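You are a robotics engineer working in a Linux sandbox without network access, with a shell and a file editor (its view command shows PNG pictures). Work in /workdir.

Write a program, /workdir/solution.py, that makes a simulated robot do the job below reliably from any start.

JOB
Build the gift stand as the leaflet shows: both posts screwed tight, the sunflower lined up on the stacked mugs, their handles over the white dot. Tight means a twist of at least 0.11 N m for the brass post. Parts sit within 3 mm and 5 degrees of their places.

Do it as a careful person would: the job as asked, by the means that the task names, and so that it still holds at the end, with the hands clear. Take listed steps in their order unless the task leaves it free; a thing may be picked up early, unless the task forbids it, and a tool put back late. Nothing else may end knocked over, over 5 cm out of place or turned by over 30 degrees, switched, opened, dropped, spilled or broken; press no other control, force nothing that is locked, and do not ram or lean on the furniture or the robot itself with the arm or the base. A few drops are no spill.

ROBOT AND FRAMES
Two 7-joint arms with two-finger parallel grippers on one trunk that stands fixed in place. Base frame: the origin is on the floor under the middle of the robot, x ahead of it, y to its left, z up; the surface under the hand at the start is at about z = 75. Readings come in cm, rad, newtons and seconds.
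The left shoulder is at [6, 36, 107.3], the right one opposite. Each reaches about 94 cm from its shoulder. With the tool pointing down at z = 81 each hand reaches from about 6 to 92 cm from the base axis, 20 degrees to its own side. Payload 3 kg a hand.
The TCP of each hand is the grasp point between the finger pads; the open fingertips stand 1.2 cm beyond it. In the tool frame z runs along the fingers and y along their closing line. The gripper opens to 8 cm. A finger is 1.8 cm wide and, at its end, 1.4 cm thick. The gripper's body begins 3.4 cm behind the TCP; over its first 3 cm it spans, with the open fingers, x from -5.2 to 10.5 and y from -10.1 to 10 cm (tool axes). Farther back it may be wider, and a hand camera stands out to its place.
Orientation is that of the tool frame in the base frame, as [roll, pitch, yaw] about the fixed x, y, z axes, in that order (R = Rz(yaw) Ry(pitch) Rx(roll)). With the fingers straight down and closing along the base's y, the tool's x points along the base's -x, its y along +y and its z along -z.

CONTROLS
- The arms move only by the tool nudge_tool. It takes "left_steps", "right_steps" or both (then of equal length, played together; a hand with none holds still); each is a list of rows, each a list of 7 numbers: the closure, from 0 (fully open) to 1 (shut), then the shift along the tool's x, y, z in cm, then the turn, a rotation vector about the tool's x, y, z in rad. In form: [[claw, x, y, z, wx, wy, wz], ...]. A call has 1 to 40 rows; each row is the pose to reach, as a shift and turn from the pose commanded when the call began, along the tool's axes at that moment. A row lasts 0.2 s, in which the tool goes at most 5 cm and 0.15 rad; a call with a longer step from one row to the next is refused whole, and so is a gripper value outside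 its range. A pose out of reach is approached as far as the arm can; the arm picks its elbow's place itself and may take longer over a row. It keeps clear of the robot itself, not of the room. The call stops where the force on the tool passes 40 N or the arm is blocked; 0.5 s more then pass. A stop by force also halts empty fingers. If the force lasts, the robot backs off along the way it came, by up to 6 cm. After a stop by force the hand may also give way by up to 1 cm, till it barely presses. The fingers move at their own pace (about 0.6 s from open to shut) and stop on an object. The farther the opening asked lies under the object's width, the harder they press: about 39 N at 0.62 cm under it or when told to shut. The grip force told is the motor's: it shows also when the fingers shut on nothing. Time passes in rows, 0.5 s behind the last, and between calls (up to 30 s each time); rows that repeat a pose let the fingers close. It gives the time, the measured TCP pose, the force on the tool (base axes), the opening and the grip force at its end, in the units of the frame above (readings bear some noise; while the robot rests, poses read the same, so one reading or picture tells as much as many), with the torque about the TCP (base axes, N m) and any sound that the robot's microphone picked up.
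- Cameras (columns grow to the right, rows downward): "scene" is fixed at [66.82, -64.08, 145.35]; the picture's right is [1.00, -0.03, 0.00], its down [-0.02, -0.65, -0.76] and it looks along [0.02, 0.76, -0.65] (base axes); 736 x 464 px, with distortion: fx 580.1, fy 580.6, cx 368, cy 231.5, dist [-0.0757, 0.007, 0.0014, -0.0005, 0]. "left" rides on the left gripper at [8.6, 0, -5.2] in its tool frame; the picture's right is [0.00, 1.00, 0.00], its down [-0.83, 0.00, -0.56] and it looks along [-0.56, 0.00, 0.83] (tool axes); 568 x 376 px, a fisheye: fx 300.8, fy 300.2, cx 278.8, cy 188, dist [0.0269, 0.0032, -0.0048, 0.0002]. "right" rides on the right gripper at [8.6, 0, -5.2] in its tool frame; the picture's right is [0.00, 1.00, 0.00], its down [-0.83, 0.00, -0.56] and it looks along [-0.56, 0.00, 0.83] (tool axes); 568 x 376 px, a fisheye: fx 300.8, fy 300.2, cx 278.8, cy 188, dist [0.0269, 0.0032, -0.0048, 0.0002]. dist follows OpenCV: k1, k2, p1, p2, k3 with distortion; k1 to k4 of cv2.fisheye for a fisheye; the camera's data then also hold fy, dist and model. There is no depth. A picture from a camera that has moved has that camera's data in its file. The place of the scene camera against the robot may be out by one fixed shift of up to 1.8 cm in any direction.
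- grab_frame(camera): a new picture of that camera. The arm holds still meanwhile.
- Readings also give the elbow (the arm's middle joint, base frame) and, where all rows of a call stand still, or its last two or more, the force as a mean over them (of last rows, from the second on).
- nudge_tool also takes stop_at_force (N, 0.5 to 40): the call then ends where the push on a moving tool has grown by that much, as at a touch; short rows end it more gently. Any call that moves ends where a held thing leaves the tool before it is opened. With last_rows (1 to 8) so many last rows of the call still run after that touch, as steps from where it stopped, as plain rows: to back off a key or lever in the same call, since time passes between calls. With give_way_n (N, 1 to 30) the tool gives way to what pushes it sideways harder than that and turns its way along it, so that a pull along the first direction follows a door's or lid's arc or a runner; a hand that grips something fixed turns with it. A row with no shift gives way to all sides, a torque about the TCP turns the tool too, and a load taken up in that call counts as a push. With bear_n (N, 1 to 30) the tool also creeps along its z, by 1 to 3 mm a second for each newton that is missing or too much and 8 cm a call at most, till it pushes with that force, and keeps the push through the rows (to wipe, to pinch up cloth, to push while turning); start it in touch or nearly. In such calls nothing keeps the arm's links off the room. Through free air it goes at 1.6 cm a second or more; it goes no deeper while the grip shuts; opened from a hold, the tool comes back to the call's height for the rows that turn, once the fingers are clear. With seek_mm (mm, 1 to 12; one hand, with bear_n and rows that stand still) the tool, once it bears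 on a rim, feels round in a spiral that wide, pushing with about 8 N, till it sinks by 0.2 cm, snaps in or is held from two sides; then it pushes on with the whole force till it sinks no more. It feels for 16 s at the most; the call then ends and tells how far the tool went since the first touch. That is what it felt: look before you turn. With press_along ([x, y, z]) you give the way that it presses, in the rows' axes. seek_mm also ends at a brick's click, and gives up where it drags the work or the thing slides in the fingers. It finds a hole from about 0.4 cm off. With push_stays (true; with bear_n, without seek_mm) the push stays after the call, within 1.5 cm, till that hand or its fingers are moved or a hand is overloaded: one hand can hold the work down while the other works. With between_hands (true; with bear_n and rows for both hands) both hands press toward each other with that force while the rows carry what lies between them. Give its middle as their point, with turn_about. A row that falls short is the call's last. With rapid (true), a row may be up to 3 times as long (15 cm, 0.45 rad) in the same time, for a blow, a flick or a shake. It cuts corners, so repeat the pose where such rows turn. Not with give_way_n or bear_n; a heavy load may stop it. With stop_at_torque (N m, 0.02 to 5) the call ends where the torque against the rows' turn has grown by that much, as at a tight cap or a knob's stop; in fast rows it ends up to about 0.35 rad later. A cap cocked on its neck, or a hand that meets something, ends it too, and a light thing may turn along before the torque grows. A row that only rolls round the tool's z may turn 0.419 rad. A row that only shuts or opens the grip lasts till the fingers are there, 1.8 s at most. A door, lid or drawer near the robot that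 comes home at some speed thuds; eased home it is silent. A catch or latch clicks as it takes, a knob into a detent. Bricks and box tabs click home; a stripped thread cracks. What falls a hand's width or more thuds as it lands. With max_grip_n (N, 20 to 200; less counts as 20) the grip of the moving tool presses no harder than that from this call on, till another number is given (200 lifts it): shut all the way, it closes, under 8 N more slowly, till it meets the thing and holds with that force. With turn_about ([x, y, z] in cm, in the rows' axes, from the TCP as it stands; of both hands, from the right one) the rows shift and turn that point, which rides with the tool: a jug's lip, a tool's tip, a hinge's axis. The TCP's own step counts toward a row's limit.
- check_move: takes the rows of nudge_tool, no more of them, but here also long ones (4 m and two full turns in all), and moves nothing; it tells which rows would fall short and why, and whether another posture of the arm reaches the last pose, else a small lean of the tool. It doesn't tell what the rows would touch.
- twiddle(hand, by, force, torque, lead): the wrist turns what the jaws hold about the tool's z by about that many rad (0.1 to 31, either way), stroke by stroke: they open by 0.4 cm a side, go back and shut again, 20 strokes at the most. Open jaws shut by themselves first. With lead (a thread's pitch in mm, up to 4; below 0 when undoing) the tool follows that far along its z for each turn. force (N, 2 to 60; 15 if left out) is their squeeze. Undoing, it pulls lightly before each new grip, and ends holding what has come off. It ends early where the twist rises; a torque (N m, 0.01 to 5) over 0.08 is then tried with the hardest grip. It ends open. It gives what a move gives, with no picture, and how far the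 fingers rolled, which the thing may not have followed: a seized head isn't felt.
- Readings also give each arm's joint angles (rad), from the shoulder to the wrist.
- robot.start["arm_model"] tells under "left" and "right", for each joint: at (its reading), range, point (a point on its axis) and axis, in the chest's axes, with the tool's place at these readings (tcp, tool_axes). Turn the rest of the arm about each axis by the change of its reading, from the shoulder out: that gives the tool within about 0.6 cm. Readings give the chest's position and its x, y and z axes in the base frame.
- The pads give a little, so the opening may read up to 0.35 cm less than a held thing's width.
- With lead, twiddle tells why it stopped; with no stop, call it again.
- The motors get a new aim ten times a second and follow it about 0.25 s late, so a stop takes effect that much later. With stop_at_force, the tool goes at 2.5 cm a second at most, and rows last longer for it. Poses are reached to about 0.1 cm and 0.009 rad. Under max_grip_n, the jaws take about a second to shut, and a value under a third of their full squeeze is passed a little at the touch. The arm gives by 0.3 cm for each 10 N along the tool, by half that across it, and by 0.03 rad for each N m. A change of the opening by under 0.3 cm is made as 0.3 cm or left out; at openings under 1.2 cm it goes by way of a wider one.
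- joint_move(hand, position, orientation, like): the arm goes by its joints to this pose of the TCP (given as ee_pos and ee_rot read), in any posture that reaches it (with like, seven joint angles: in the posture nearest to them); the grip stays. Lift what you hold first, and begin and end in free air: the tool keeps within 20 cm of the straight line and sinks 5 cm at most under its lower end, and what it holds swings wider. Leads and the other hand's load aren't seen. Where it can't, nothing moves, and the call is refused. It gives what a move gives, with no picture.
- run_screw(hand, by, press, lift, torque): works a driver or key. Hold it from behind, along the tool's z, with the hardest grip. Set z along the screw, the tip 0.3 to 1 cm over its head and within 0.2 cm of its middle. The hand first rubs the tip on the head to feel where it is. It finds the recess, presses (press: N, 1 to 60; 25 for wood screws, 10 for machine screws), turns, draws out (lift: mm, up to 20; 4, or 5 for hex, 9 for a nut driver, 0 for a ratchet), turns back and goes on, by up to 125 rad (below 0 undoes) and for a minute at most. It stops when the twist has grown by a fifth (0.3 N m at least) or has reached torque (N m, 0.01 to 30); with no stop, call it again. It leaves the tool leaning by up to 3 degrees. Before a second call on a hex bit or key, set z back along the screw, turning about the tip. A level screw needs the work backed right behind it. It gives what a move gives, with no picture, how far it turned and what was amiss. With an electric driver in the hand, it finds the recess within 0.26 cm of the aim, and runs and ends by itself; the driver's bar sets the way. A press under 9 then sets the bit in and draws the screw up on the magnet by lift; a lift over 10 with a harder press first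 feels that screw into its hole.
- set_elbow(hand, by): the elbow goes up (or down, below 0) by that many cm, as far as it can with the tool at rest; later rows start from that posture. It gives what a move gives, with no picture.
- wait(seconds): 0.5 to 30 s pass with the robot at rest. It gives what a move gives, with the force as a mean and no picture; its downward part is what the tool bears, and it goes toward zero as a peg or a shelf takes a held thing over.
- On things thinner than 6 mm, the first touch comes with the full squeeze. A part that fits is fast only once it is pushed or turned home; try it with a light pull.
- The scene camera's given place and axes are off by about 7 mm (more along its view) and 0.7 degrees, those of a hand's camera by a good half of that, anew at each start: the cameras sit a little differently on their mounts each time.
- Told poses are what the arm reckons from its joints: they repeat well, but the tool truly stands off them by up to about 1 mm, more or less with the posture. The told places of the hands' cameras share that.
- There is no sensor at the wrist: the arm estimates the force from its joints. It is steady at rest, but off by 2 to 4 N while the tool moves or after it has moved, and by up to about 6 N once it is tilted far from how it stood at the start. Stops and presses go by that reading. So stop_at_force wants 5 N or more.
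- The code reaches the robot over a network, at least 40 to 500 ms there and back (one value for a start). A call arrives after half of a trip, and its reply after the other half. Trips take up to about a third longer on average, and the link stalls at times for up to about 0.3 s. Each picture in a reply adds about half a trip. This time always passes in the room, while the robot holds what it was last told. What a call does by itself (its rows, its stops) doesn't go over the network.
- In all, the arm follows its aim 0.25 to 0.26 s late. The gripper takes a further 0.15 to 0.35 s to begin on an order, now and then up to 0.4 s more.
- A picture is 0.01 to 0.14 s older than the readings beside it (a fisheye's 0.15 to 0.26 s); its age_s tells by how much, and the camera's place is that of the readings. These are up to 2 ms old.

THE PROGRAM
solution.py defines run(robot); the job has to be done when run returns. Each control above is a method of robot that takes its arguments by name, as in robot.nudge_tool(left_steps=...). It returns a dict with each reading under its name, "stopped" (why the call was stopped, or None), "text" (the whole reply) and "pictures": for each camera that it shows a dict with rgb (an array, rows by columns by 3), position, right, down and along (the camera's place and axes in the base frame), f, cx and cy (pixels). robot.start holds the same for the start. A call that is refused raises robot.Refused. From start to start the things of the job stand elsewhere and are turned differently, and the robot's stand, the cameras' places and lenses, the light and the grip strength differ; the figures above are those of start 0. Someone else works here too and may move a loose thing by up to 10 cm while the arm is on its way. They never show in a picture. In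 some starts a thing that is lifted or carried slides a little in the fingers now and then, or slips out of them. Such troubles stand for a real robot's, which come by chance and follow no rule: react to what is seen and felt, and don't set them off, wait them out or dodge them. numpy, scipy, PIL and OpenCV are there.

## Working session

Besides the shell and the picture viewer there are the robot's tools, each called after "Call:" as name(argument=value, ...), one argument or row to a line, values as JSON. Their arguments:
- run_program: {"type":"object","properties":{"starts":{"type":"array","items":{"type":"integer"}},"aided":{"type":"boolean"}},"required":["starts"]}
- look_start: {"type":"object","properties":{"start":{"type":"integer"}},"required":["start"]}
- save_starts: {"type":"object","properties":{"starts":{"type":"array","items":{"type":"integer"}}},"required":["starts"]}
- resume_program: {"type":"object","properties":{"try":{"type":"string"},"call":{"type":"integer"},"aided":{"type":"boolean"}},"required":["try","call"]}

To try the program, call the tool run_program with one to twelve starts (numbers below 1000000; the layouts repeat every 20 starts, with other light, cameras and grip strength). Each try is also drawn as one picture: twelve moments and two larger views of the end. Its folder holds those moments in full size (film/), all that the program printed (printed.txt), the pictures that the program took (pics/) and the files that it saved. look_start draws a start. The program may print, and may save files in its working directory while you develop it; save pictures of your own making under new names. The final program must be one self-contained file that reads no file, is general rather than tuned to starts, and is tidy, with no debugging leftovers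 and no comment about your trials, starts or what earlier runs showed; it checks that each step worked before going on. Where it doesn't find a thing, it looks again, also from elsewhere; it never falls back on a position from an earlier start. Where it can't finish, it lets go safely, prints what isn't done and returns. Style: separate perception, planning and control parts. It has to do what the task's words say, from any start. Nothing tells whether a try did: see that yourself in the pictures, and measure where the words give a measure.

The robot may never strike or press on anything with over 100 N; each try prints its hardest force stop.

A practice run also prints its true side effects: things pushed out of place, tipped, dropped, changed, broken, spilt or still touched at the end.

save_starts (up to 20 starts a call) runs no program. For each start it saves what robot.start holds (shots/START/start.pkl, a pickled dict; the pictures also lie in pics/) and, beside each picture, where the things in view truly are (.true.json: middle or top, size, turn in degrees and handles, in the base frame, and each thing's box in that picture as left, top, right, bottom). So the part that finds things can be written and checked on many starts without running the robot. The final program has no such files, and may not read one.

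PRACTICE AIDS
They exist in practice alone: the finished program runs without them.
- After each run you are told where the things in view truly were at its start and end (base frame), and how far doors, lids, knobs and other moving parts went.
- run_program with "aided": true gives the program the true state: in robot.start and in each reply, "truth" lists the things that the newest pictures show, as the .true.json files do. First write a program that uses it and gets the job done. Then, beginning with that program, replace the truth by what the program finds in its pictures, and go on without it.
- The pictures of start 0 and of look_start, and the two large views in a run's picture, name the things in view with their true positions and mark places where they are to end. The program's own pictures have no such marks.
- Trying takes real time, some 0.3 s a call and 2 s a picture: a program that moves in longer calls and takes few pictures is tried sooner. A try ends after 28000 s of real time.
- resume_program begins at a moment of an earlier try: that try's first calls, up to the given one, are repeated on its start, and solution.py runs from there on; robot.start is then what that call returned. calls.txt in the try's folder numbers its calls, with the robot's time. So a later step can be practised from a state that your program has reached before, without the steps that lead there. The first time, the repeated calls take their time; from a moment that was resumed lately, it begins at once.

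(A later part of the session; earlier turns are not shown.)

Call:
run_program(
  starts=[140,141,143,145,148,150,151,153,154,157,158,159],
)

```text
start 140: the program ran to its end; ended at 1879 s after 798 calls; force stops 0; side effects: none; picture: runs/038_start140/film.png
truly, at the start (base frame, cm): green stacking mug middle [78.1, 27.3, 77.5], turned 169.0 degrees; teal stacking mug middle [65.2, 9.7, 77.5], turned -80.0 degrees; blue stacking mug middle [89.7, 26.5, 77.5], turned 25.0 degrees; orange stacking mug middle [67.3, 23.1, 77.5], turned -113.0 degrees; bamboo bar middle [71.5, 3.5, 76.8], turned -90.0 degrees; sunflower coaster middle [63.2, 0.9, 78.9], turned 90.0 degrees; mocha spoon middle [64.9, -17.0, 80.6], turned -90.0 degrees; sunflower coaster middle [63.2, -2.4, 78.9], turned 90.0 degrees; mocha spoon middle [68.2, -17.0, 80.6], turned -90.0 degrees; sunflower coaster middle [63.2, -5.7, 78.9], turned 90.0 degrees; mocha spoon middle [71.5, -17.0, 80.6], turned -90.0 degrees; sunflower coaster middle [63.2, -8.9, 78.9], turned -90.0 degrees; mocha spoon middle [74.8, -17.0, 80.6], turned -90.0 degrees; brass post middle [81.8, -17.0, 85.7], turned -90.0 degrees; brass post middle [88.6, -17.0, 85.7], turned -90.0 degrees; cream tape roll middle [64.2, -30.7, 75.9], turned -90.0 degrees
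truly, at the end (base frame, cm): green stacking mug middle [80.7, 2.7, 79.0], turned -90.0 degrees; teal stacking mug middle [80.8, 2.8, 83.5], turned -89.0 degrees; blue stacking mug middle [80.8, 2.9, 88.0], turned -89.0 degrees; orange stacking mug middle [80.9, 2.9, 92.5], turned -92.0 degrees; bamboo bar middle [85.8, 3.6, 96.6], turned -90.0 degrees; sunflower coaster middle [80.7, -7.2, 79.3], turned 90.0 degrees; mocha spoon middle [85.7, 14.3, 95.2], turned -90.0 degrees; sunflower coaster middle [80.5, 14.4, 79.3], turned -90.0 degrees; mocha spoon middle [85.8, -7.1, 95.2], turned -90.0 degrees; sunflower coaster middle [80.5, 11.4, 79.3], turned -90.0 degrees; mocha spoon middle [85.8, -4.4, 95.2], turned -90.0 degrees; sunflower coaster middle [80.6, -4.2, 79.3], turned 90.0 degrees; mocha spoon middle [85.8, 11.7, 95.2], turned -90.0 degrees; brass post middle [85.7, 8.6, 87.3], turned -135.0 degrees; brass post middle [85.8, -1.4, 87.3], turned -59.0 degrees; tape spool middle [61.7, -41.0, 77.1], turned -90.0 degrees
The gift stand is built.

start 141: the program ran to its end; ended at 1721 s after 775 calls; force stops 0; side effects: none; picture: runs/038_start141/film.png
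truly, at the start (base frame, cm): green stacking mug middle [78.0, 28.1, 77.5], turned -113.0 degrees; teal stacking mug middle [61.9, 15.1, 77.5], turned 140.0 degrees; blue stacking mug middle [89.4, 30.3, 77.5], turned 110.0 degrees; orange stacking mug middle [67.1, 27.1, 77.5], turned 91.0 degrees; bamboo bar middle [75.2, -7.4, 75.6], turned 179.0 degrees; sunflower coaster middle [63.2, 5.9, 78.9], turned 90.0 degrees; mocha spoon middle [64.9, -12.0, 80.6], turned -90.0 degrees; sunflower coaster middle [63.2, 2.6, 78.9], turned 90.0 degrees; mocha spoon middle [68.2, -12.0, 80.6], turned -90.0 degrees; sunflower coaster middle [63.2, -0.7, 78.9], turned 90.0 degrees; mocha spoon middle [71.5, -12.0, 80.6], turned -90.0 degrees; sunflower coaster middle [63.2, -4.0, 78.9], turned 90.0 degrees; mocha spoon middle [74.8, -12.0, 80.6], turned -90.0 degrees; brass post middle [81.8, -12.0, 85.7], turned -90.0 degrees; brass post middle [88.6, -12.0, 85.7], turned -90.0 degrees; cream tape roll middle [64.2, -25.7, 75.9], turned -90.0 degrees
truly, at the end (base frame, cm): green stacking mug middle [80.6, 7.7, 79.0], turned -90.0 degrees; teal stacking mug middle [80.6, 7.7, 83.5], turned -90.0 degrees; blue stacking mug middle [80.7, 7.7, 88.0], turned -89.0 degrees; orange stacking mug middle [80.7, 7.7, 92.5], turned -90.0 degrees; bamboo bar middle [85.6, 8.6, 96.6], turned 90.0 degrees; sunflower coaster middle [80.5, -2.3, 79.3], turned 90.0 degrees; mocha spoon middle [85.6, -2.1, 95.2], turned -90.0 degrees; sunflower coaster middle [80.4, 19.3, 79.3], turned -90.0 degrees; mocha spoon middle [85.6, 16.5, 95.2], turned -90.0 degrees; sunflower coaster middle [80.4, 16.3, 79.3], turned -90.0 degrees; mocha spoon middle [85.6, 19.2, 95.2], turned -90.0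 degrees; sunflower coaster middle [80.5, 0.7, 79.3], turned 90.0 degrees; mocha spoon middle [85.6, 0.5, 95.2], turned -90.0 degrees; brass post middle [85.6, 13.6, 87.3], turned -18.0 degrees; brass post middle [85.6, 3.6, 87.3], turned -49.0 degrees; tape spool middle [61.7, -43.0, 77.1], turned -90.0 degrees
The gift stand is built.

start 143: the program ran to its end; ended at 1664 s after 737 calls; force stops 0; side effects: none; picture: runs/038_start143/film.png
truly, at the start (base frame, cm): green stacking mug middle [75.9, 22.4, 77.5], turned 163.0 degrees; teal stacking mug middle [61.6, 16.0, 77.5], turned -158.0 degrees; blue stacking mug middle [94.0, 27.4, 77.5], turned -17.0 degrees; orange stacking mug middle [63.9, 24.9, 77.5], turned 178.0 degrees; bamboo bar middle [71.5, 3.5, 76.8], turned -90.0 degrees; sunflower coaster middle [63.2, 0.9, 78.9], turned 90.0 degrees; mocha spoon middle [64.9, -17.0, 80.6], turned -90.0 degrees; sunflower coaster middle [63.2, -2.4, 78.9], turned 90.0 degrees; mocha spoon middle [68.2, -17.0, 80.6], turned -90.0 degrees; sunflower coaster middle [63.2, -5.6, 78.9], turned -90.0 degrees; mocha spoon middle [71.5, -17.0, 80.6], turned -90.0 degrees; sunflower coaster middle [63.2, -8.9, 78.9], turned -90.0 degrees; mocha spoon middle [74.8, -17.0, 80.6], turned -90.0 degrees; brass post middle [81.8, -17.0, 85.7], turned -90.0 degrees; brass post middle [88.6, -17.0, 85.7], turned -90.0 degrees; cream tape roll middle [64.2, -30.7, 75.9], turned -90.0 degrees
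truly, at the end (base frame, cm): green stacking mug middle [80.9, 2.5, 79.0], turned -89.0 degrees; teal stacking mug middle [80.9, 2.5, 83.5], turned -90.0 degrees; blue stacking mug middle [80.9, 2.5, 88.0], turned -89.0 degrees; orange stacking mug middle [80.8, 2.7, 92.5], turned -89.0 degrees; bamboo bar middle [85.9, 3.5, 96.6], turned -90.0 degrees; sunflower coaster middle [80.9, -7.3, 79.3], turned 91.0 degrees; mocha spoon middle [85.7, 14.1, 95.2], turned -89.0 degrees; sunflower coaster middle [80.6, 11.2, 79.3], turned -89.0 degrees; mocha spoon middle [86.0, -7.3, 95.2], turned -89.0 degrees; sunflower coaster middle [80.5, 14.2, 79.3], turned -89.0 degrees; mocha spoon middle [86.0, -4.6, 95.2], turned -90.0 degrees; sunflower coaster middle [80.8, -4.4, 79.3], turned 91.0 degrees; mocha spoon middle [85.8, 11.4, 95.2], turned -90.0 degrees; brass post middle [85.8, 8.5, 87.3], turned -137.0 degrees; brass post middle [85.9, -1.5, 87.3], turned -59.0 degrees; tape spool middle [61.7, -41.0, 77.1], turned -90.0 degrees
Setback: the fingers met something on their way to the blue mug.
Setback: the orange mug is not where it was.
The gift stand is built.

start 145: the program ran to its end; ended at 1609 s after 728 calls; force stops 0; side effects: none; picture: runs/038_start145/film.png
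truly, at the start (base frame, cm): green stacking mug middle [74.7, 22.0, 77.5], turned -155.0 degrees; teal stacking mug middle [59.9, 8.4, 77.5], turned 14.0 degrees; blue stacking mug middle [90.9, 24.3, 77.5], turned 165.0 degrees; orange stacking mug middle [63.2, 19.2, 77.5], turned -67.0 degrees; bamboo bar middle [71.5, 3.5, 76.8], turned -90.0 degrees; sunflower coaster middle [63.2, 0.9, 78.9], turned 90.0 degrees; mocha spoon middle [64.9, -17.0, 80.6], turned -90.0 degrees; sunflower coaster middle [63.2, -2.4, 78.9], turned 90.0 degrees; mocha spoon middle [68.2, -17.0, 80.6], turned -90.0 degrees; sunflower coaster middle [63.2, -5.7, 78.9], turned 90.0 degrees; mocha spoon middle [71.5, -17.0, 80.6], turned -90.0 degrees; sunflower coaster middle [63.2, -8.9, 78.9], turned -90.0 degrees; mocha spoon middle [74.8, -17.0, 80.6], turned -90.0 degrees; brass post middle [81.8, -17.0, 85.7], turned -90.0 degrees; brass post middle [88.6, -17.0, 85.7], turned -90.0 degrees; cream tape roll middle [64.2, -30.7, 75.9], turned -90.0 degrees
truly, at the end (base frame, cm): green stacking mug middle [80.8, 2.8, 79.0], turned -89.0 degrees; teal stacking mug middle [80.9, 2.8, 83.5], turned -89.0 degrees; blue stacking mug middle [80.8, 2.8, 88.0], turned -89.0 degrees; orange stacking mug middle [80.9, 2.8, 92.5], turned -89.0 degrees; bamboo bar middle [85.8, 3.7, 96.6], turned -89.0 degrees; sunflower coaster middle [80.8, -7.2, 79.3], turned 91.0 degrees; mocha spoon middle [85.6, 14.4, 95.2], turned -89.0 degrees; sunflower coaster middle [80.5, 11.4, 79.3], turned -89.0 degrees; mocha spoon middle [85.9, -7.1, 95.2], turned -89.0 degrees; sunflower coaster middle [80.3, 14.3, 79.3], turned -89.0 degrees; mocha spoon middle [85.9, -4.3, 95.2], turned -89.0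 degrees; sunflower coaster middle [80.8, -4.2, 79.3], turned 91.0 degrees; mocha spoon middle [85.7, 11.6, 95.2], turned -90.0 degrees; brass post middle [85.7, 8.7, 87.3], turned -148.0 degrees; brass post middle [85.9, -1.3, 87.3], turned -59.0 degrees; tape spool middle [61.7, -41.0, 77.1], turned -90.0 degrees
The gift stand is built.

start 148: the program ran to its end; ended at 644 s after 300 calls; force stops 0; side effects: none; picture: runs/038_start148/film.png
truly, at the start (base frame, cm): green stacking mug middle [77.3, 30.6, 77.5], turned -71.0 degrees; teal stacking mug middle [61.4, 15.7, 77.5], turned -121.0 degrees; blue stacking mug middle [93.6, 24.5, 77.5], turned -96.0 degrees; orange stacking mug middle [63.2, 27.1, 77.5], turned -152.0 degrees; bamboo bar middle [71.1, 8.3, 76.8], turned -86.0 degrees; sunflower coaster middle [63.2, 5.9, 78.9], turned 90.0 degrees; mocha spoon middle [64.9, -12.0, 80.6], turned -90.0 degrees; sunflower coaster middle [63.2, 2.6, 78.9], turned 90.0 degrees; mocha spoon middle [68.2, -12.0, 80.6], turned -90.0 degrees; sunflower coaster middle [63.2, -0.7, 78.9], turned 90.0 degrees; mocha spoon middle [71.5, -12.0, 80.6], turned -90.0 degrees; sunflower coaster middle [63.2, -4.0, 78.9], turned 90.0 degrees; mocha spoon middle [74.8, -12.0, 80.6], turned -90.0 degrees; brass post middle [81.8, -12.0, 85.7], turned -90.0 degrees; brass post middle [88.6, -12.0, 85.7], turned -90.0 degrees; cream tape roll middle [64.2, -25.7, 75.9], turned -90.0 degrees
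truly, at the end (base frame, cm): green stacking mug middle [77.3, 30.6, 77.5], turned -71.0 degrees; teal stacking mug middle [61.4, 15.7, 77.5], turned -121.0 degrees; blue stacking mug middle [93.7, 24.5, 77.5], turned -96.0 degrees; orange stacking mug middle [63.2, 27.1, 77.5], turned -152.0 degrees; bamboo bar middle [71.1, 8.3, 76.8], turned -86.0 degrees; sunflower coaster middle [63.2, 5.9, 78.9], turned 90.0 degrees; mocha spoon middle [64.9, -12.0, 80.6], turned -90.0 degrees; sunflower coaster middle [63.2, 2.6, 78.9], turned 90.0 degrees; mocha spoon middle [68.2, -12.0, 80.6], turned -90.0 degrees; sunflower coaster middle [63.2, -0.7, 78.9], turned 90.0 degrees; mocha spoon middle [71.5, -12.0, 80.6], turned -90.0 degrees; sunflower coaster middle [63.2, -4.0, 78.9], turned 90.0 degrees; mocha spoon middle [74.8, -12.0, 80.6], turned -90.0 degrees; brass post middle [94.9, 10.8, 76.0], turned -29.0 degrees; brass post middle [85.5, 3.4, 87.3], turned -44.0 degrees; tape spool middle [61.7, -43.0, 77.1], turned -90.0 degrees
Setback: the post 1 slipped out of the fingers.
Setback: no grasp brings the post 1 to its place.
Setback: no grasp brings the post 1 to its place.
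Setback: no grasp brings the post 1 to its place.
Stopped: no grasp brings the post 1 to its place.
Not done: post 1, green mug, teal mug, blue mug, orange mug, coaster 1, coaster 2, coaster 3, coaster 4, bar, spoon 1, spoon 2, spoon 3, spoon 4.

start 150: the program ran to its end; ended at 1727 s after 718 calls; force stops 0; side effects: none; picture: runs/038_start150/film.png
truly, at the start (base frame, cm): green stacking mug middle [75.9, 23.9, 77.5], turned -55.0 degrees; teal stacking mug middle [61.5, 6.6, 77.5], turned 164.0 degrees; blue stacking mug middle [90.2, 22.3, 77.5], turned -108.0 degrees; orange stacking mug middle [65.7, 17.0, 77.5], turned -9.0 degrees; bamboo bar middle [77.5, -22.8, 75.6], turned -171.0 degrees; sunflower coaster middle [63.2, 0.9, 78.9], turned 90.0 degrees; mocha spoon middle [64.9, -17.0, 80.6], turned -90.0 degrees; sunflower coaster middle [63.2, -2.4, 78.9], turned 90.0 degrees; mocha spoon middle [68.2, -17.0, 80.6], turned -90.0 degrees; sunflower coaster middle [63.2, -5.7, 78.9], turned 90.0 degrees; mocha spoon middle [71.5, -17.0, 80.6], turned -90.0 degrees; sunflower coaster middle [63.2, -9.0, 78.9], turned 90.0 degrees; mocha spoon middle [74.8, -17.0, 80.6], turned -90.0 degrees; brass post middle [81.8, -17.0, 85.7], turned -90.0 degrees; brass post middle [88.6, -17.0, 85.7], turned -90.0 degrees; cream tape roll middle [64.2, -30.7, 75.9], turned -90.0 degrees
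truly, at the end (base frame, cm): green stacking mug middle [80.8, 2.7, 79.0], turned -90.0 degrees; teal stacking mug middle [80.7, 2.7, 83.5], turned -91.0 degrees; blue stacking mug middle [80.8, 2.7, 88.0], turned -90.0 degrees; orange stacking mug middle [80.8, 2.7, 92.5], turned -90.0 degrees; bamboo bar middle [85.8, 3.5, 96.6], turned -90.0 degrees; sunflower coaster middle [80.6, -7.2, 79.3], turned 90.0 degrees; mocha spoon middle [85.9, 14.2, 95.2], turned -90.0 degrees; sunflower coaster middle [80.6, 14.2, 79.3], turned 179.0 degrees; mocha spoon middle [85.8, -7.2, 95.2], turned -90.0 degrees; sunflower coaster middle [80.5, 11.3, 79.3], turned -90.0 degrees; mocha spoon middle [85.8, -4.5, 95.2], turned -90.0 degrees; sunflower coaster middle [80.6, -4.2, 79.3], turned 90.0 degrees; mocha spoon middle [85.8, 11.5, 95.2], turned -90.0 degrees; brass post middle [85.7, 8.6, 87.3], turned -150.0 degrees; brass post middle [85.8, -1.4, 87.3], turned -59.0 degrees; tape spool middle [61.7, -41.0, 77.1], turned -90.0 degrees
The gift stand is built.

start 151: the program ran to its end; ended at 1650 s after 814 calls; force stops 0; side effects: none; picture: runs/038_start151/film.png
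truly, at the start (base frame, cm): green stacking mug middle [77.7, 34.4, 77.5], turned -50.0 degrees; teal stacking mug middle [64.2, 21.9, 77.5], turned 115.0 degrees; blue stacking mug middle [93.6, 34.7, 77.5], turned -178.0 degrees; orange stacking mug middle [64.5, 32.9, 77.5], turned -58.0 degrees; bamboo bar middle [71.6, 13.2, 76.8], turned -93.0 degrees; sunflower coaster middle [63.2, 10.9, 78.9], turned 90.0 degrees; mocha spoon middle [64.9, -7.0, 80.6], turned -90.0 degrees; sunflower coaster middle [63.2, 7.6, 78.9], turned 90.0 degrees; mocha spoon middle [68.2, -7.0, 80.6], turned -90.0 degrees; sunflower coaster middle [63.2, 4.3, 78.9], turned 90.0 degrees; mocha spoon middle [71.5, -7.0, 80.6], turned -90.0 degrees; sunflower coaster middle [63.2, 1.0, 78.9], turned 90.0 degrees; mocha spoon middle [74.8, -7.0, 80.6], turned -90.0 degrees; brass post middle [81.8, -7.0, 85.7], turned -90.0 degrees; brass post middle [88.6, -7.0, 85.7], turned -90.0 degrees; cream tape roll middle [64.2, -20.7, 75.9], turned -90.0 degrees
truly, at the end (base frame, cm): green stacking mug middle [80.7, 12.7, 79.0], turned -91.0 degrees; teal stacking mug middle [80.6, 12.7, 83.5], turned -96.0 degrees; blue stacking mug middle [80.6, 12.6, 88.0], turned -101.0 degrees; orange stacking mug middle [80.8, 12.5, 92.5], turned -87.0 degrees; bamboo bar middle [85.7, 13.3, 96.6], turned -92.0 degrees; sunflower coaster middle [80.4, 6.1, 79.3], turned -91.0 degrees; mocha spoon middle [85.4, 5.2, 95.2], turned -92.0 degrees; sunflower coaster middle [80.3, 2.7, 79.3], turned 89.0 degrees; mocha spoon middle [86.2, 24.0, 95.2], turned -92.0 degrees; sunflower coaster middle [80.7, 21.2, 79.3], turned -91.0 degrees; mocha spoon middle [85.3, 2.6, 95.2], turned -92.0 degrees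; sunflower coaster middle [80.8, 24.2, 79.3], turned -91.0 degrees; mocha spoon middle [86.0, 21.3, 95.2], turned -92.0 degrees; brass post middle [85.9, 18.4, 87.3], turned -49.0 degrees; brass post middle [85.6, 8.4, 87.3], turned -47.0 degrees; tape spool middle [61.7, -38.0, 77.1], turned -90.0 degrees
Setback: the blue mug lies otherwise than planned.
Setback: the blue mug has slid too far in the fingers.
Setback: the blue mug lies otherwise than planned.
Setback: the left arm does not reach down to the seat.
The gift stand is built.

start 153: the program ran to its end; ended at 1705 s after 799 calls; force stops 0; side effects: none; picture: runs/038_start153/film.png
truly, at the start (base frame, cm): green stacking mug middle [80.7, 28.2, 77.5], turned -111.0 degrees; teal stacking mug middle [60.1, 15.0, 77.5], turned 42.0 degrees; blue stacking mug middle [91.7, 27.6, 77.5], turned 33.0 degrees; orange stacking mug middle [70.4, 27.6, 77.5], turned -77.0 degrees; bamboo bar middle [71.5, 8.5, 76.8], turned -90.0 degrees; sunflower coaster middle [63.2, 5.9, 78.9], turned 90.0 degrees; mocha spoon middle [64.9, -12.0, 80.6], turned -90.0 degrees; sunflower coaster middle [63.2, 2.6, 78.9], turned 90.0 degrees; mocha spoon middle [68.2, -12.0, 80.6], turned -90.0 degrees; sunflower coaster middle [63.2, -0.7, 78.9], turned 90.0 degrees; mocha spoon middle [71.5, -12.0, 80.6], turned -90.0 degrees; sunflower coaster middle [63.2, -3.9, 78.9], turned -90.0 degrees; mocha spoon middle [74.8, -12.0, 80.6], turned -90.0 degrees; brass post middle [81.8, -12.0, 85.7], turned -90.0 degrees; brass post middle [88.6, -12.0, 85.7], turned -90.0 degrees; cream tape roll middle [64.2, -25.7, 75.9], turned -90.0 degrees
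truly, at the end (base frame, cm): green stacking mug middle [80.8, 7.7, 79.0], turned -89.0 degrees; teal stacking mug middle [80.8, 7.8, 83.5], turned -90.0 degrees; blue stacking mug middle [80.8, 7.8, 88.0], turned -91.0 degrees; orange stacking mug middle [80.8, 7.8, 92.5], turned -89.0 degrees; bamboo bar middle [85.8, 8.6, 96.6], turned -89.0 degrees; sunflower coaster middle [80.6, 1.2, 79.3], turned -89.0 degrees; mocha spoon middle [85.7, 16.6, 95.2], turned -89.0 degrees; sunflower coaster middle [80.7, -2.2, 79.3], turned 91.0 degrees; mocha spoon middle [85.9, -2.1, 95.2], turned -89.0 degrees; sunflower coaster middle [80.4, 19.4, 79.3], turned -89.0 degrees; mocha spoon middle [85.8, 0.6, 95.2], turned -89.0 degrees; sunflower coaster middle [80.5, 16.4, 79.3], turned -89.0 degrees; mocha spoon middle [85.7, 19.3, 95.2], turned -89.0 degrees; brass post middle [85.7, 13.7, 87.3], turned -32.0 degrees; brass post middle [85.9, 3.7, 87.3], turned -44.0 degrees; tape spool middle [61.7, -43.0, 77.1], turned -90.0 degrees
Setback: the blue mug lies otherwise than planned.
The gift stand is built.

start 154: the program ran to its end; ended at 2294 s after 958 calls; force stops 0; side effects: none; picture: runs/038_start154/film.png
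truly, at the start (base frame, cm): green stacking mug middle [81.4, 29.3, 77.5], turned 99.0 degrees; teal stacking mug middle [60.8, 13.7, 77.5], turned -9.0 degrees; blue stacking mug middle [93.4, 27.8, 77.5], turned 40.0 degrees; orange stacking mug middle [70.1, 29.5, 77.5], turned -33.0 degrees; bamboo bar middle [71.5, 8.5, 76.8], turned -90.0 degrees; sunflower coaster middle [63.2, 5.9, 78.9], turned 90.0 degrees; mocha spoon middle [64.9, -12.0, 80.6], turned -90.0 degrees; sunflower coaster middle [63.2, 2.6, 78.9], turned 90.0 degrees; mocha spoon middle [68.2, -12.0, 80.6], turned -90.0 degrees; sunflower coaster middle [63.2, -0.7, 78.9], turned 90.0 degrees; mocha spoon middle [71.5, -12.0, 80.6], turned -90.0 degrees; sunflower coaster middle [63.2, -3.9, 78.9], turned -90.0 degrees; mocha spoon middle [74.8, -12.0, 80.6], turned -90.0 degrees; brass post middle [81.8, -12.0, 85.7], turned -90.0 degrees; brass post middle [88.6, -12.0, 85.7], turned -90.0 degrees; cream tape roll middle [64.2, -25.7, 75.9], turned -90.0 degrees
truly, at the end (base frame, cm): green stacking mug middle [81.4, 7.9, 79.0], turned -88.0 degrees; teal stacking mug middle [81.4, 8.0, 83.5], turned -88.0 degrees; blue stacking mug middle [81.3, 8.0, 88.0], turned -93.0 degrees; orange stacking mug middle [81.4, 8.1, 92.5], turned -87.0 degrees; bamboo bar middle [86.3, 9.0, 96.6], turned -88.0 degrees; sunflower coaster middle [81.5, 1.4, 79.3], turned -88.0 degrees; mocha spoon middle [86.1, 17.0, 95.2], turned -88.0 degrees; sunflower coaster middle [81.6, -1.9, 79.3], turned 92.0 degrees; mocha spoon middle [86.7, -1.8, 95.2], turned -88.0 degrees; sunflower coaster middle [80.7, 19.6, 79.3], turned -88.0 degrees; mocha spoon middle [86.6, 0.9, 95.2], turned -88.0 degrees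; sunflower coaster middle [80.8, 16.6, 79.3], turned -88.0 degrees; mocha spoon middle [86.0, 19.7, 95.2], turned -88.0 degrees; brass post middle [86.1, 14.0, 87.3], turned -28.0 degrees; brass post middle [86.6, 4.0, 87.3], turned -58.0 degrees; tape spool middle [61.7, -43.0, 77.1], turned -90.0 degrees
Setback: the post 1 did not get tight.
The gift stand is built.

start 157: the program ran to its end; ended at 1475 s after 702 calls; force stops 0; side effects: none; picture: runs/038_start157/film.png
truly, at the start (base frame, cm): green stacking mug middle [75.4, 24.5, 77.5], turned 7.0 degrees; teal stacking mug middle [62.4, 10.0, 77.5], turned -179.0 degrees; blue stacking mug middle [86.9, 24.8, 77.5], turned 2.0 degrees; orange stacking mug middle [64.8, 25.6, 77.5], turned -11.0 degrees; bamboo bar middle [71.5, 3.5, 76.8], turned -90.0 degrees; sunflower coaster middle [63.2, 0.9, 78.9], turned 90.0 degrees; mocha spoon middle [64.9, -17.0, 80.6], turned -90.0 degrees; sunflower coaster middle [63.2, -2.4, 78.9], turned 90.0 degrees; mocha spoon middle [68.2, -17.0, 80.6], turned -90.0 degrees; sunflower coaster middle [63.2, -5.7, 78.9], turned 90.0 degrees; mocha spoon middle [71.5, -17.0, 80.6], turned -90.0 degrees; sunflower coaster middle [63.2, -8.9, 78.9], turned -90.0 degrees; mocha spoon middle [74.8, -17.0, 80.6], turned -90.0 degrees; brass post middle [81.8, -17.0, 85.7], turned -90.0 degrees; brass post middle [88.6, -17.0, 85.7], turned -90.0 degrees; cream tape roll middle [64.2, -30.7, 75.9], turned -90.0 degrees
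truly, at the end (base frame, cm): green stacking mug middle [80.9, 2.7, 79.0], turned -89.0 degrees; teal stacking mug middle [80.9, 2.7, 83.5], turned -89.0 degrees; blue stacking mug middle [80.9, 2.8, 88.0], turned -89.0 degrees; orange stacking mug middle [80.9, 2.7, 92.5], turned -90.0 degrees; bamboo bar middle [85.8, 3.6, 96.6], turned -90.0 degrees; sunflower coaster middle [80.7, -7.1, 79.3], turned 91.0 degrees; mocha spoon middle [85.8, 14.4, 95.2], turned -89.0 degrees; sunflower coaster middle [80.5, 11.4, 79.3], turned -90.0 degrees; mocha spoon middle [85.8, -7.1, 95.2], turned -90.0 degrees; sunflower coaster middle [80.5, 14.4, 79.3], turned -89.0 degrees; mocha spoon middle [85.8, -4.4, 95.2], turned -90.0 degrees; sunflower coaster middle [80.7, -4.2, 79.3], turned 90.0 degrees; mocha spoon middle [85.8, 11.7, 95.2], turned -90.0 degrees; brass post middle [85.8, 8.7, 87.3], turned -134.0 degrees; brass post middle [85.9, -1.3, 87.3], turned -59.0 degrees; tape spool middle [61.7, -41.0, 77.1], turned -90.0 degrees
Setback: the orange mug lies otherwise than planned.
The gift stand is built.

start 158: the program ran to its end; ended at 1795 s after 779 calls; force stops 0; side effects: none; picture: runs/038_start158/film.png
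truly, at the start (base frame, cm): green stacking mug middle [75.8, 23.8, 77.5], turned -46.0 degrees; teal stacking mug middle [63.8, 11.3, 77.5], turned -88.0 degrees; blue stacking mug middle [89.0, 24.3, 77.5], turned -171.0 degrees; orange stacking mug middle [63.4, 21.0, 77.5], turned -178.0 degrees; bamboo bar middle [71.7, 5.3, 76.8], turned -86.0 degrees; sunflower coaster middle [63.2, 0.9, 78.9], turned 90.0 degrees; mocha spoon middle [64.9, -17.0, 80.6], turned -90.0 degrees; sunflower coaster middle [63.2, -2.4, 78.9], turned 90.0 degrees; mocha spoon middle [68.2, -17.0, 80.6], turned -90.0 degrees; sunflower coaster middle [63.2, -5.7, 78.9], turned 90.0 degrees; mocha spoon middle [71.5, -17.0, 80.6], turned -90.0 degrees; sunflower coaster middle [63.2, -9.0, 78.9], turned 90.0 degrees; mocha spoon middle [74.8, -17.0, 80.6], turned -90.0 degrees; brass post middle [81.8, -17.0, 85.7], turned -90.0 degrees; brass post middle [88.6, -17.0, 85.7], turned -90.0 degrees; cream tape roll middle [64.2, -30.7, 75.9], turned -90.0 degrees
truly, at the end (base frame, cm): green stacking mug middle [80.7, 2.8, 79.0], turned -91.0 degrees; teal stacking mug middle [80.8, 2.7, 83.5], turned -91.0 degrees; blue stacking mug middle [80.8, 2.7, 88.0], turned -91.0 degrees; orange stacking mug middle [80.7, 2.7, 92.5], turned -91.0 degrees; bamboo bar middle [85.7, 3.4, 96.6], turned -91.0 degrees; sunflower coaster middle [80.4, -7.2, 79.3], turned 89.0 degrees; mocha spoon middle [85.9, 14.2, 95.2], turned -91.0 degrees; sunflower coaster middle [80.6, 14.3, 79.3], turned -91.0 degrees; mocha spoon middle [85.7, -7.3, 95.2], turned -90.0 degrees; sunflower coaster middle [80.6, 11.3, 79.3], turned -91.0 degrees; mocha spoon middle [85.6, -4.5, 95.2], turned -90.0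 degrees; sunflower coaster middle [80.4, -4.2, 79.3], turned 89.0 degrees; mocha spoon middle [85.9, 11.4, 95.2], turned -90.0 degrees; brass post middle [85.8, 8.5, 87.3], turned -156.0 degrees; brass post middle [85.7, -1.5, 87.3], turned -60.0 degrees; tape spool middle [61.7, -41.0, 77.1], turned -90.0 degrees
Setback: the post 1 slipped out of the fingers.
Setback: the coaster 2 slipped out of the fingers.
The gift stand is built.

start 159: the program ran to its end; ended at 1655 s after 795 calls; force stops 0; side effects: none; picture: runs/038_start159/film.png
truly, at the start (base frame, cm): green stacking mug middle [71.3, 22.6, 77.5], turned -27.0 degrees; teal stacking mug middle [61.2, 9.9, 77.5], turned 54.0 degrees; blue stacking mug middle [94.4, 17.5, 77.5], turned -17.0 degrees; orange stacking mug middle [59.6, 22.0, 77.5], turned 147.0 degrees; bamboo bar middle [71.0, 1.6, 76.8], turned -83.0 degrees; sunflower coaster middle [63.2, 0.9, 78.9], turned 90.0 degrees; mocha spoon middle [64.9, -17.0, 80.6], turned -90.0 degrees; sunflower coaster middle [63.2, -2.4, 78.9], turned 90.0 degrees; mocha spoon middle [68.2, -17.0, 80.6], turned -90.0 degrees; sunflower coaster middle [63.2, -5.7, 78.9], turned 90.0 degrees; mocha spoon middle [71.5, -17.0, 80.6], turned -90.0 degrees; sunflower coaster middle [63.2, -9.0, 78.9], turned 90.0 degrees; mocha spoon middle [74.8, -17.0, 80.6], turned -90.0 degrees; brass post middle [81.8, -17.0, 85.7], turned -90.0 degrees; brass post middle [88.6, -17.0, 85.7], turned -90.0 degrees; cream tape roll middle [64.2, -30.7, 75.9], turned -90.0 degrees
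truly, at the end (base frame, cm): green stacking mug middle [80.7, 2.7, 79.0], turned -90.0 degrees; teal stacking mug middle [80.7, 2.7, 83.5], turned -90.0 degrees; blue stacking mug middle [80.7, 2.6, 88.0], turned -90.0 degrees; orange stacking mug middle [80.6, 2.8, 92.5], turned -91.0 degrees; bamboo bar middle [85.7, 3.5, 96.6], turned 90.0 degrees; sunflower coaster middle [80.4, -7.2, 79.3], turned 90.0 degrees; mocha spoon middle [85.8, 14.2, 95.2], turned -91.0 degrees; sunflower coaster middle [80.5, 14.3, 79.3], turned -90.0 degrees; mocha spoon middle [85.6, -7.2, 95.2], turned -90.0 degrees; sunflower coaster middle [80.5, 11.3, 79.3], turned -90.0 degrees; mocha spoon middle [85.6, -4.5, 95.2], turned -90.0 degrees; sunflower coaster middle [80.5, -4.2, 79.3], turned 90.0 degrees; mocha spoon middle [85.8, 11.5, 95.2], turned -90.0 degrees; brass post middle [85.7, 8.5, 87.3], turned -135.0 degrees; brass post middle [85.7, -1.5, 87.3], turned -60.0 degrees; tape spool middle [61.7, -41.0, 77.1], turned -90.0 degrees
Setback: the teal mug is not where it was.
The gift stand is built.
```

```bash
cd /workdir; ls runs | tail -20; ls runs/038_start151 runs/038_start151/film; cat runs/038_start151/printed.txt; wc -l runs/038_start151/calls.txt; ls runs/038_start151/pics | wc -l
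```

```text
037_start124
037_start126
037_start127
037_start129
037_start130
037_start132
037_start135
037_start136
038_start140
038_start141
038_start143
038_start145
038_start148
038_start150
038_start151
038_start153
038_start154
038_start157
038_start158
038_start159
runs/038_start151:
calls.txt
film
film.png
pics
printed.txt
solution.py

runs/038_start151/film:
00_0s.png
01_38s.png
02_110s.png
03_171s.png
04_275s.png
05_393s.png
06_621s.png
07_853s.png
08_1033s.png
09_1209s.png
10_1428s.png
11_1650s.png
Setback: the blue mug lies otherwise than planned.
Setback: the blue mug has slid too far in the fingers.
Setback: the blue mug lies otherwise than planned.
Setback: the left arm does not reach down to the seat.
The gift stand is built.
814 runs/038_start151/calls.txt
232
```

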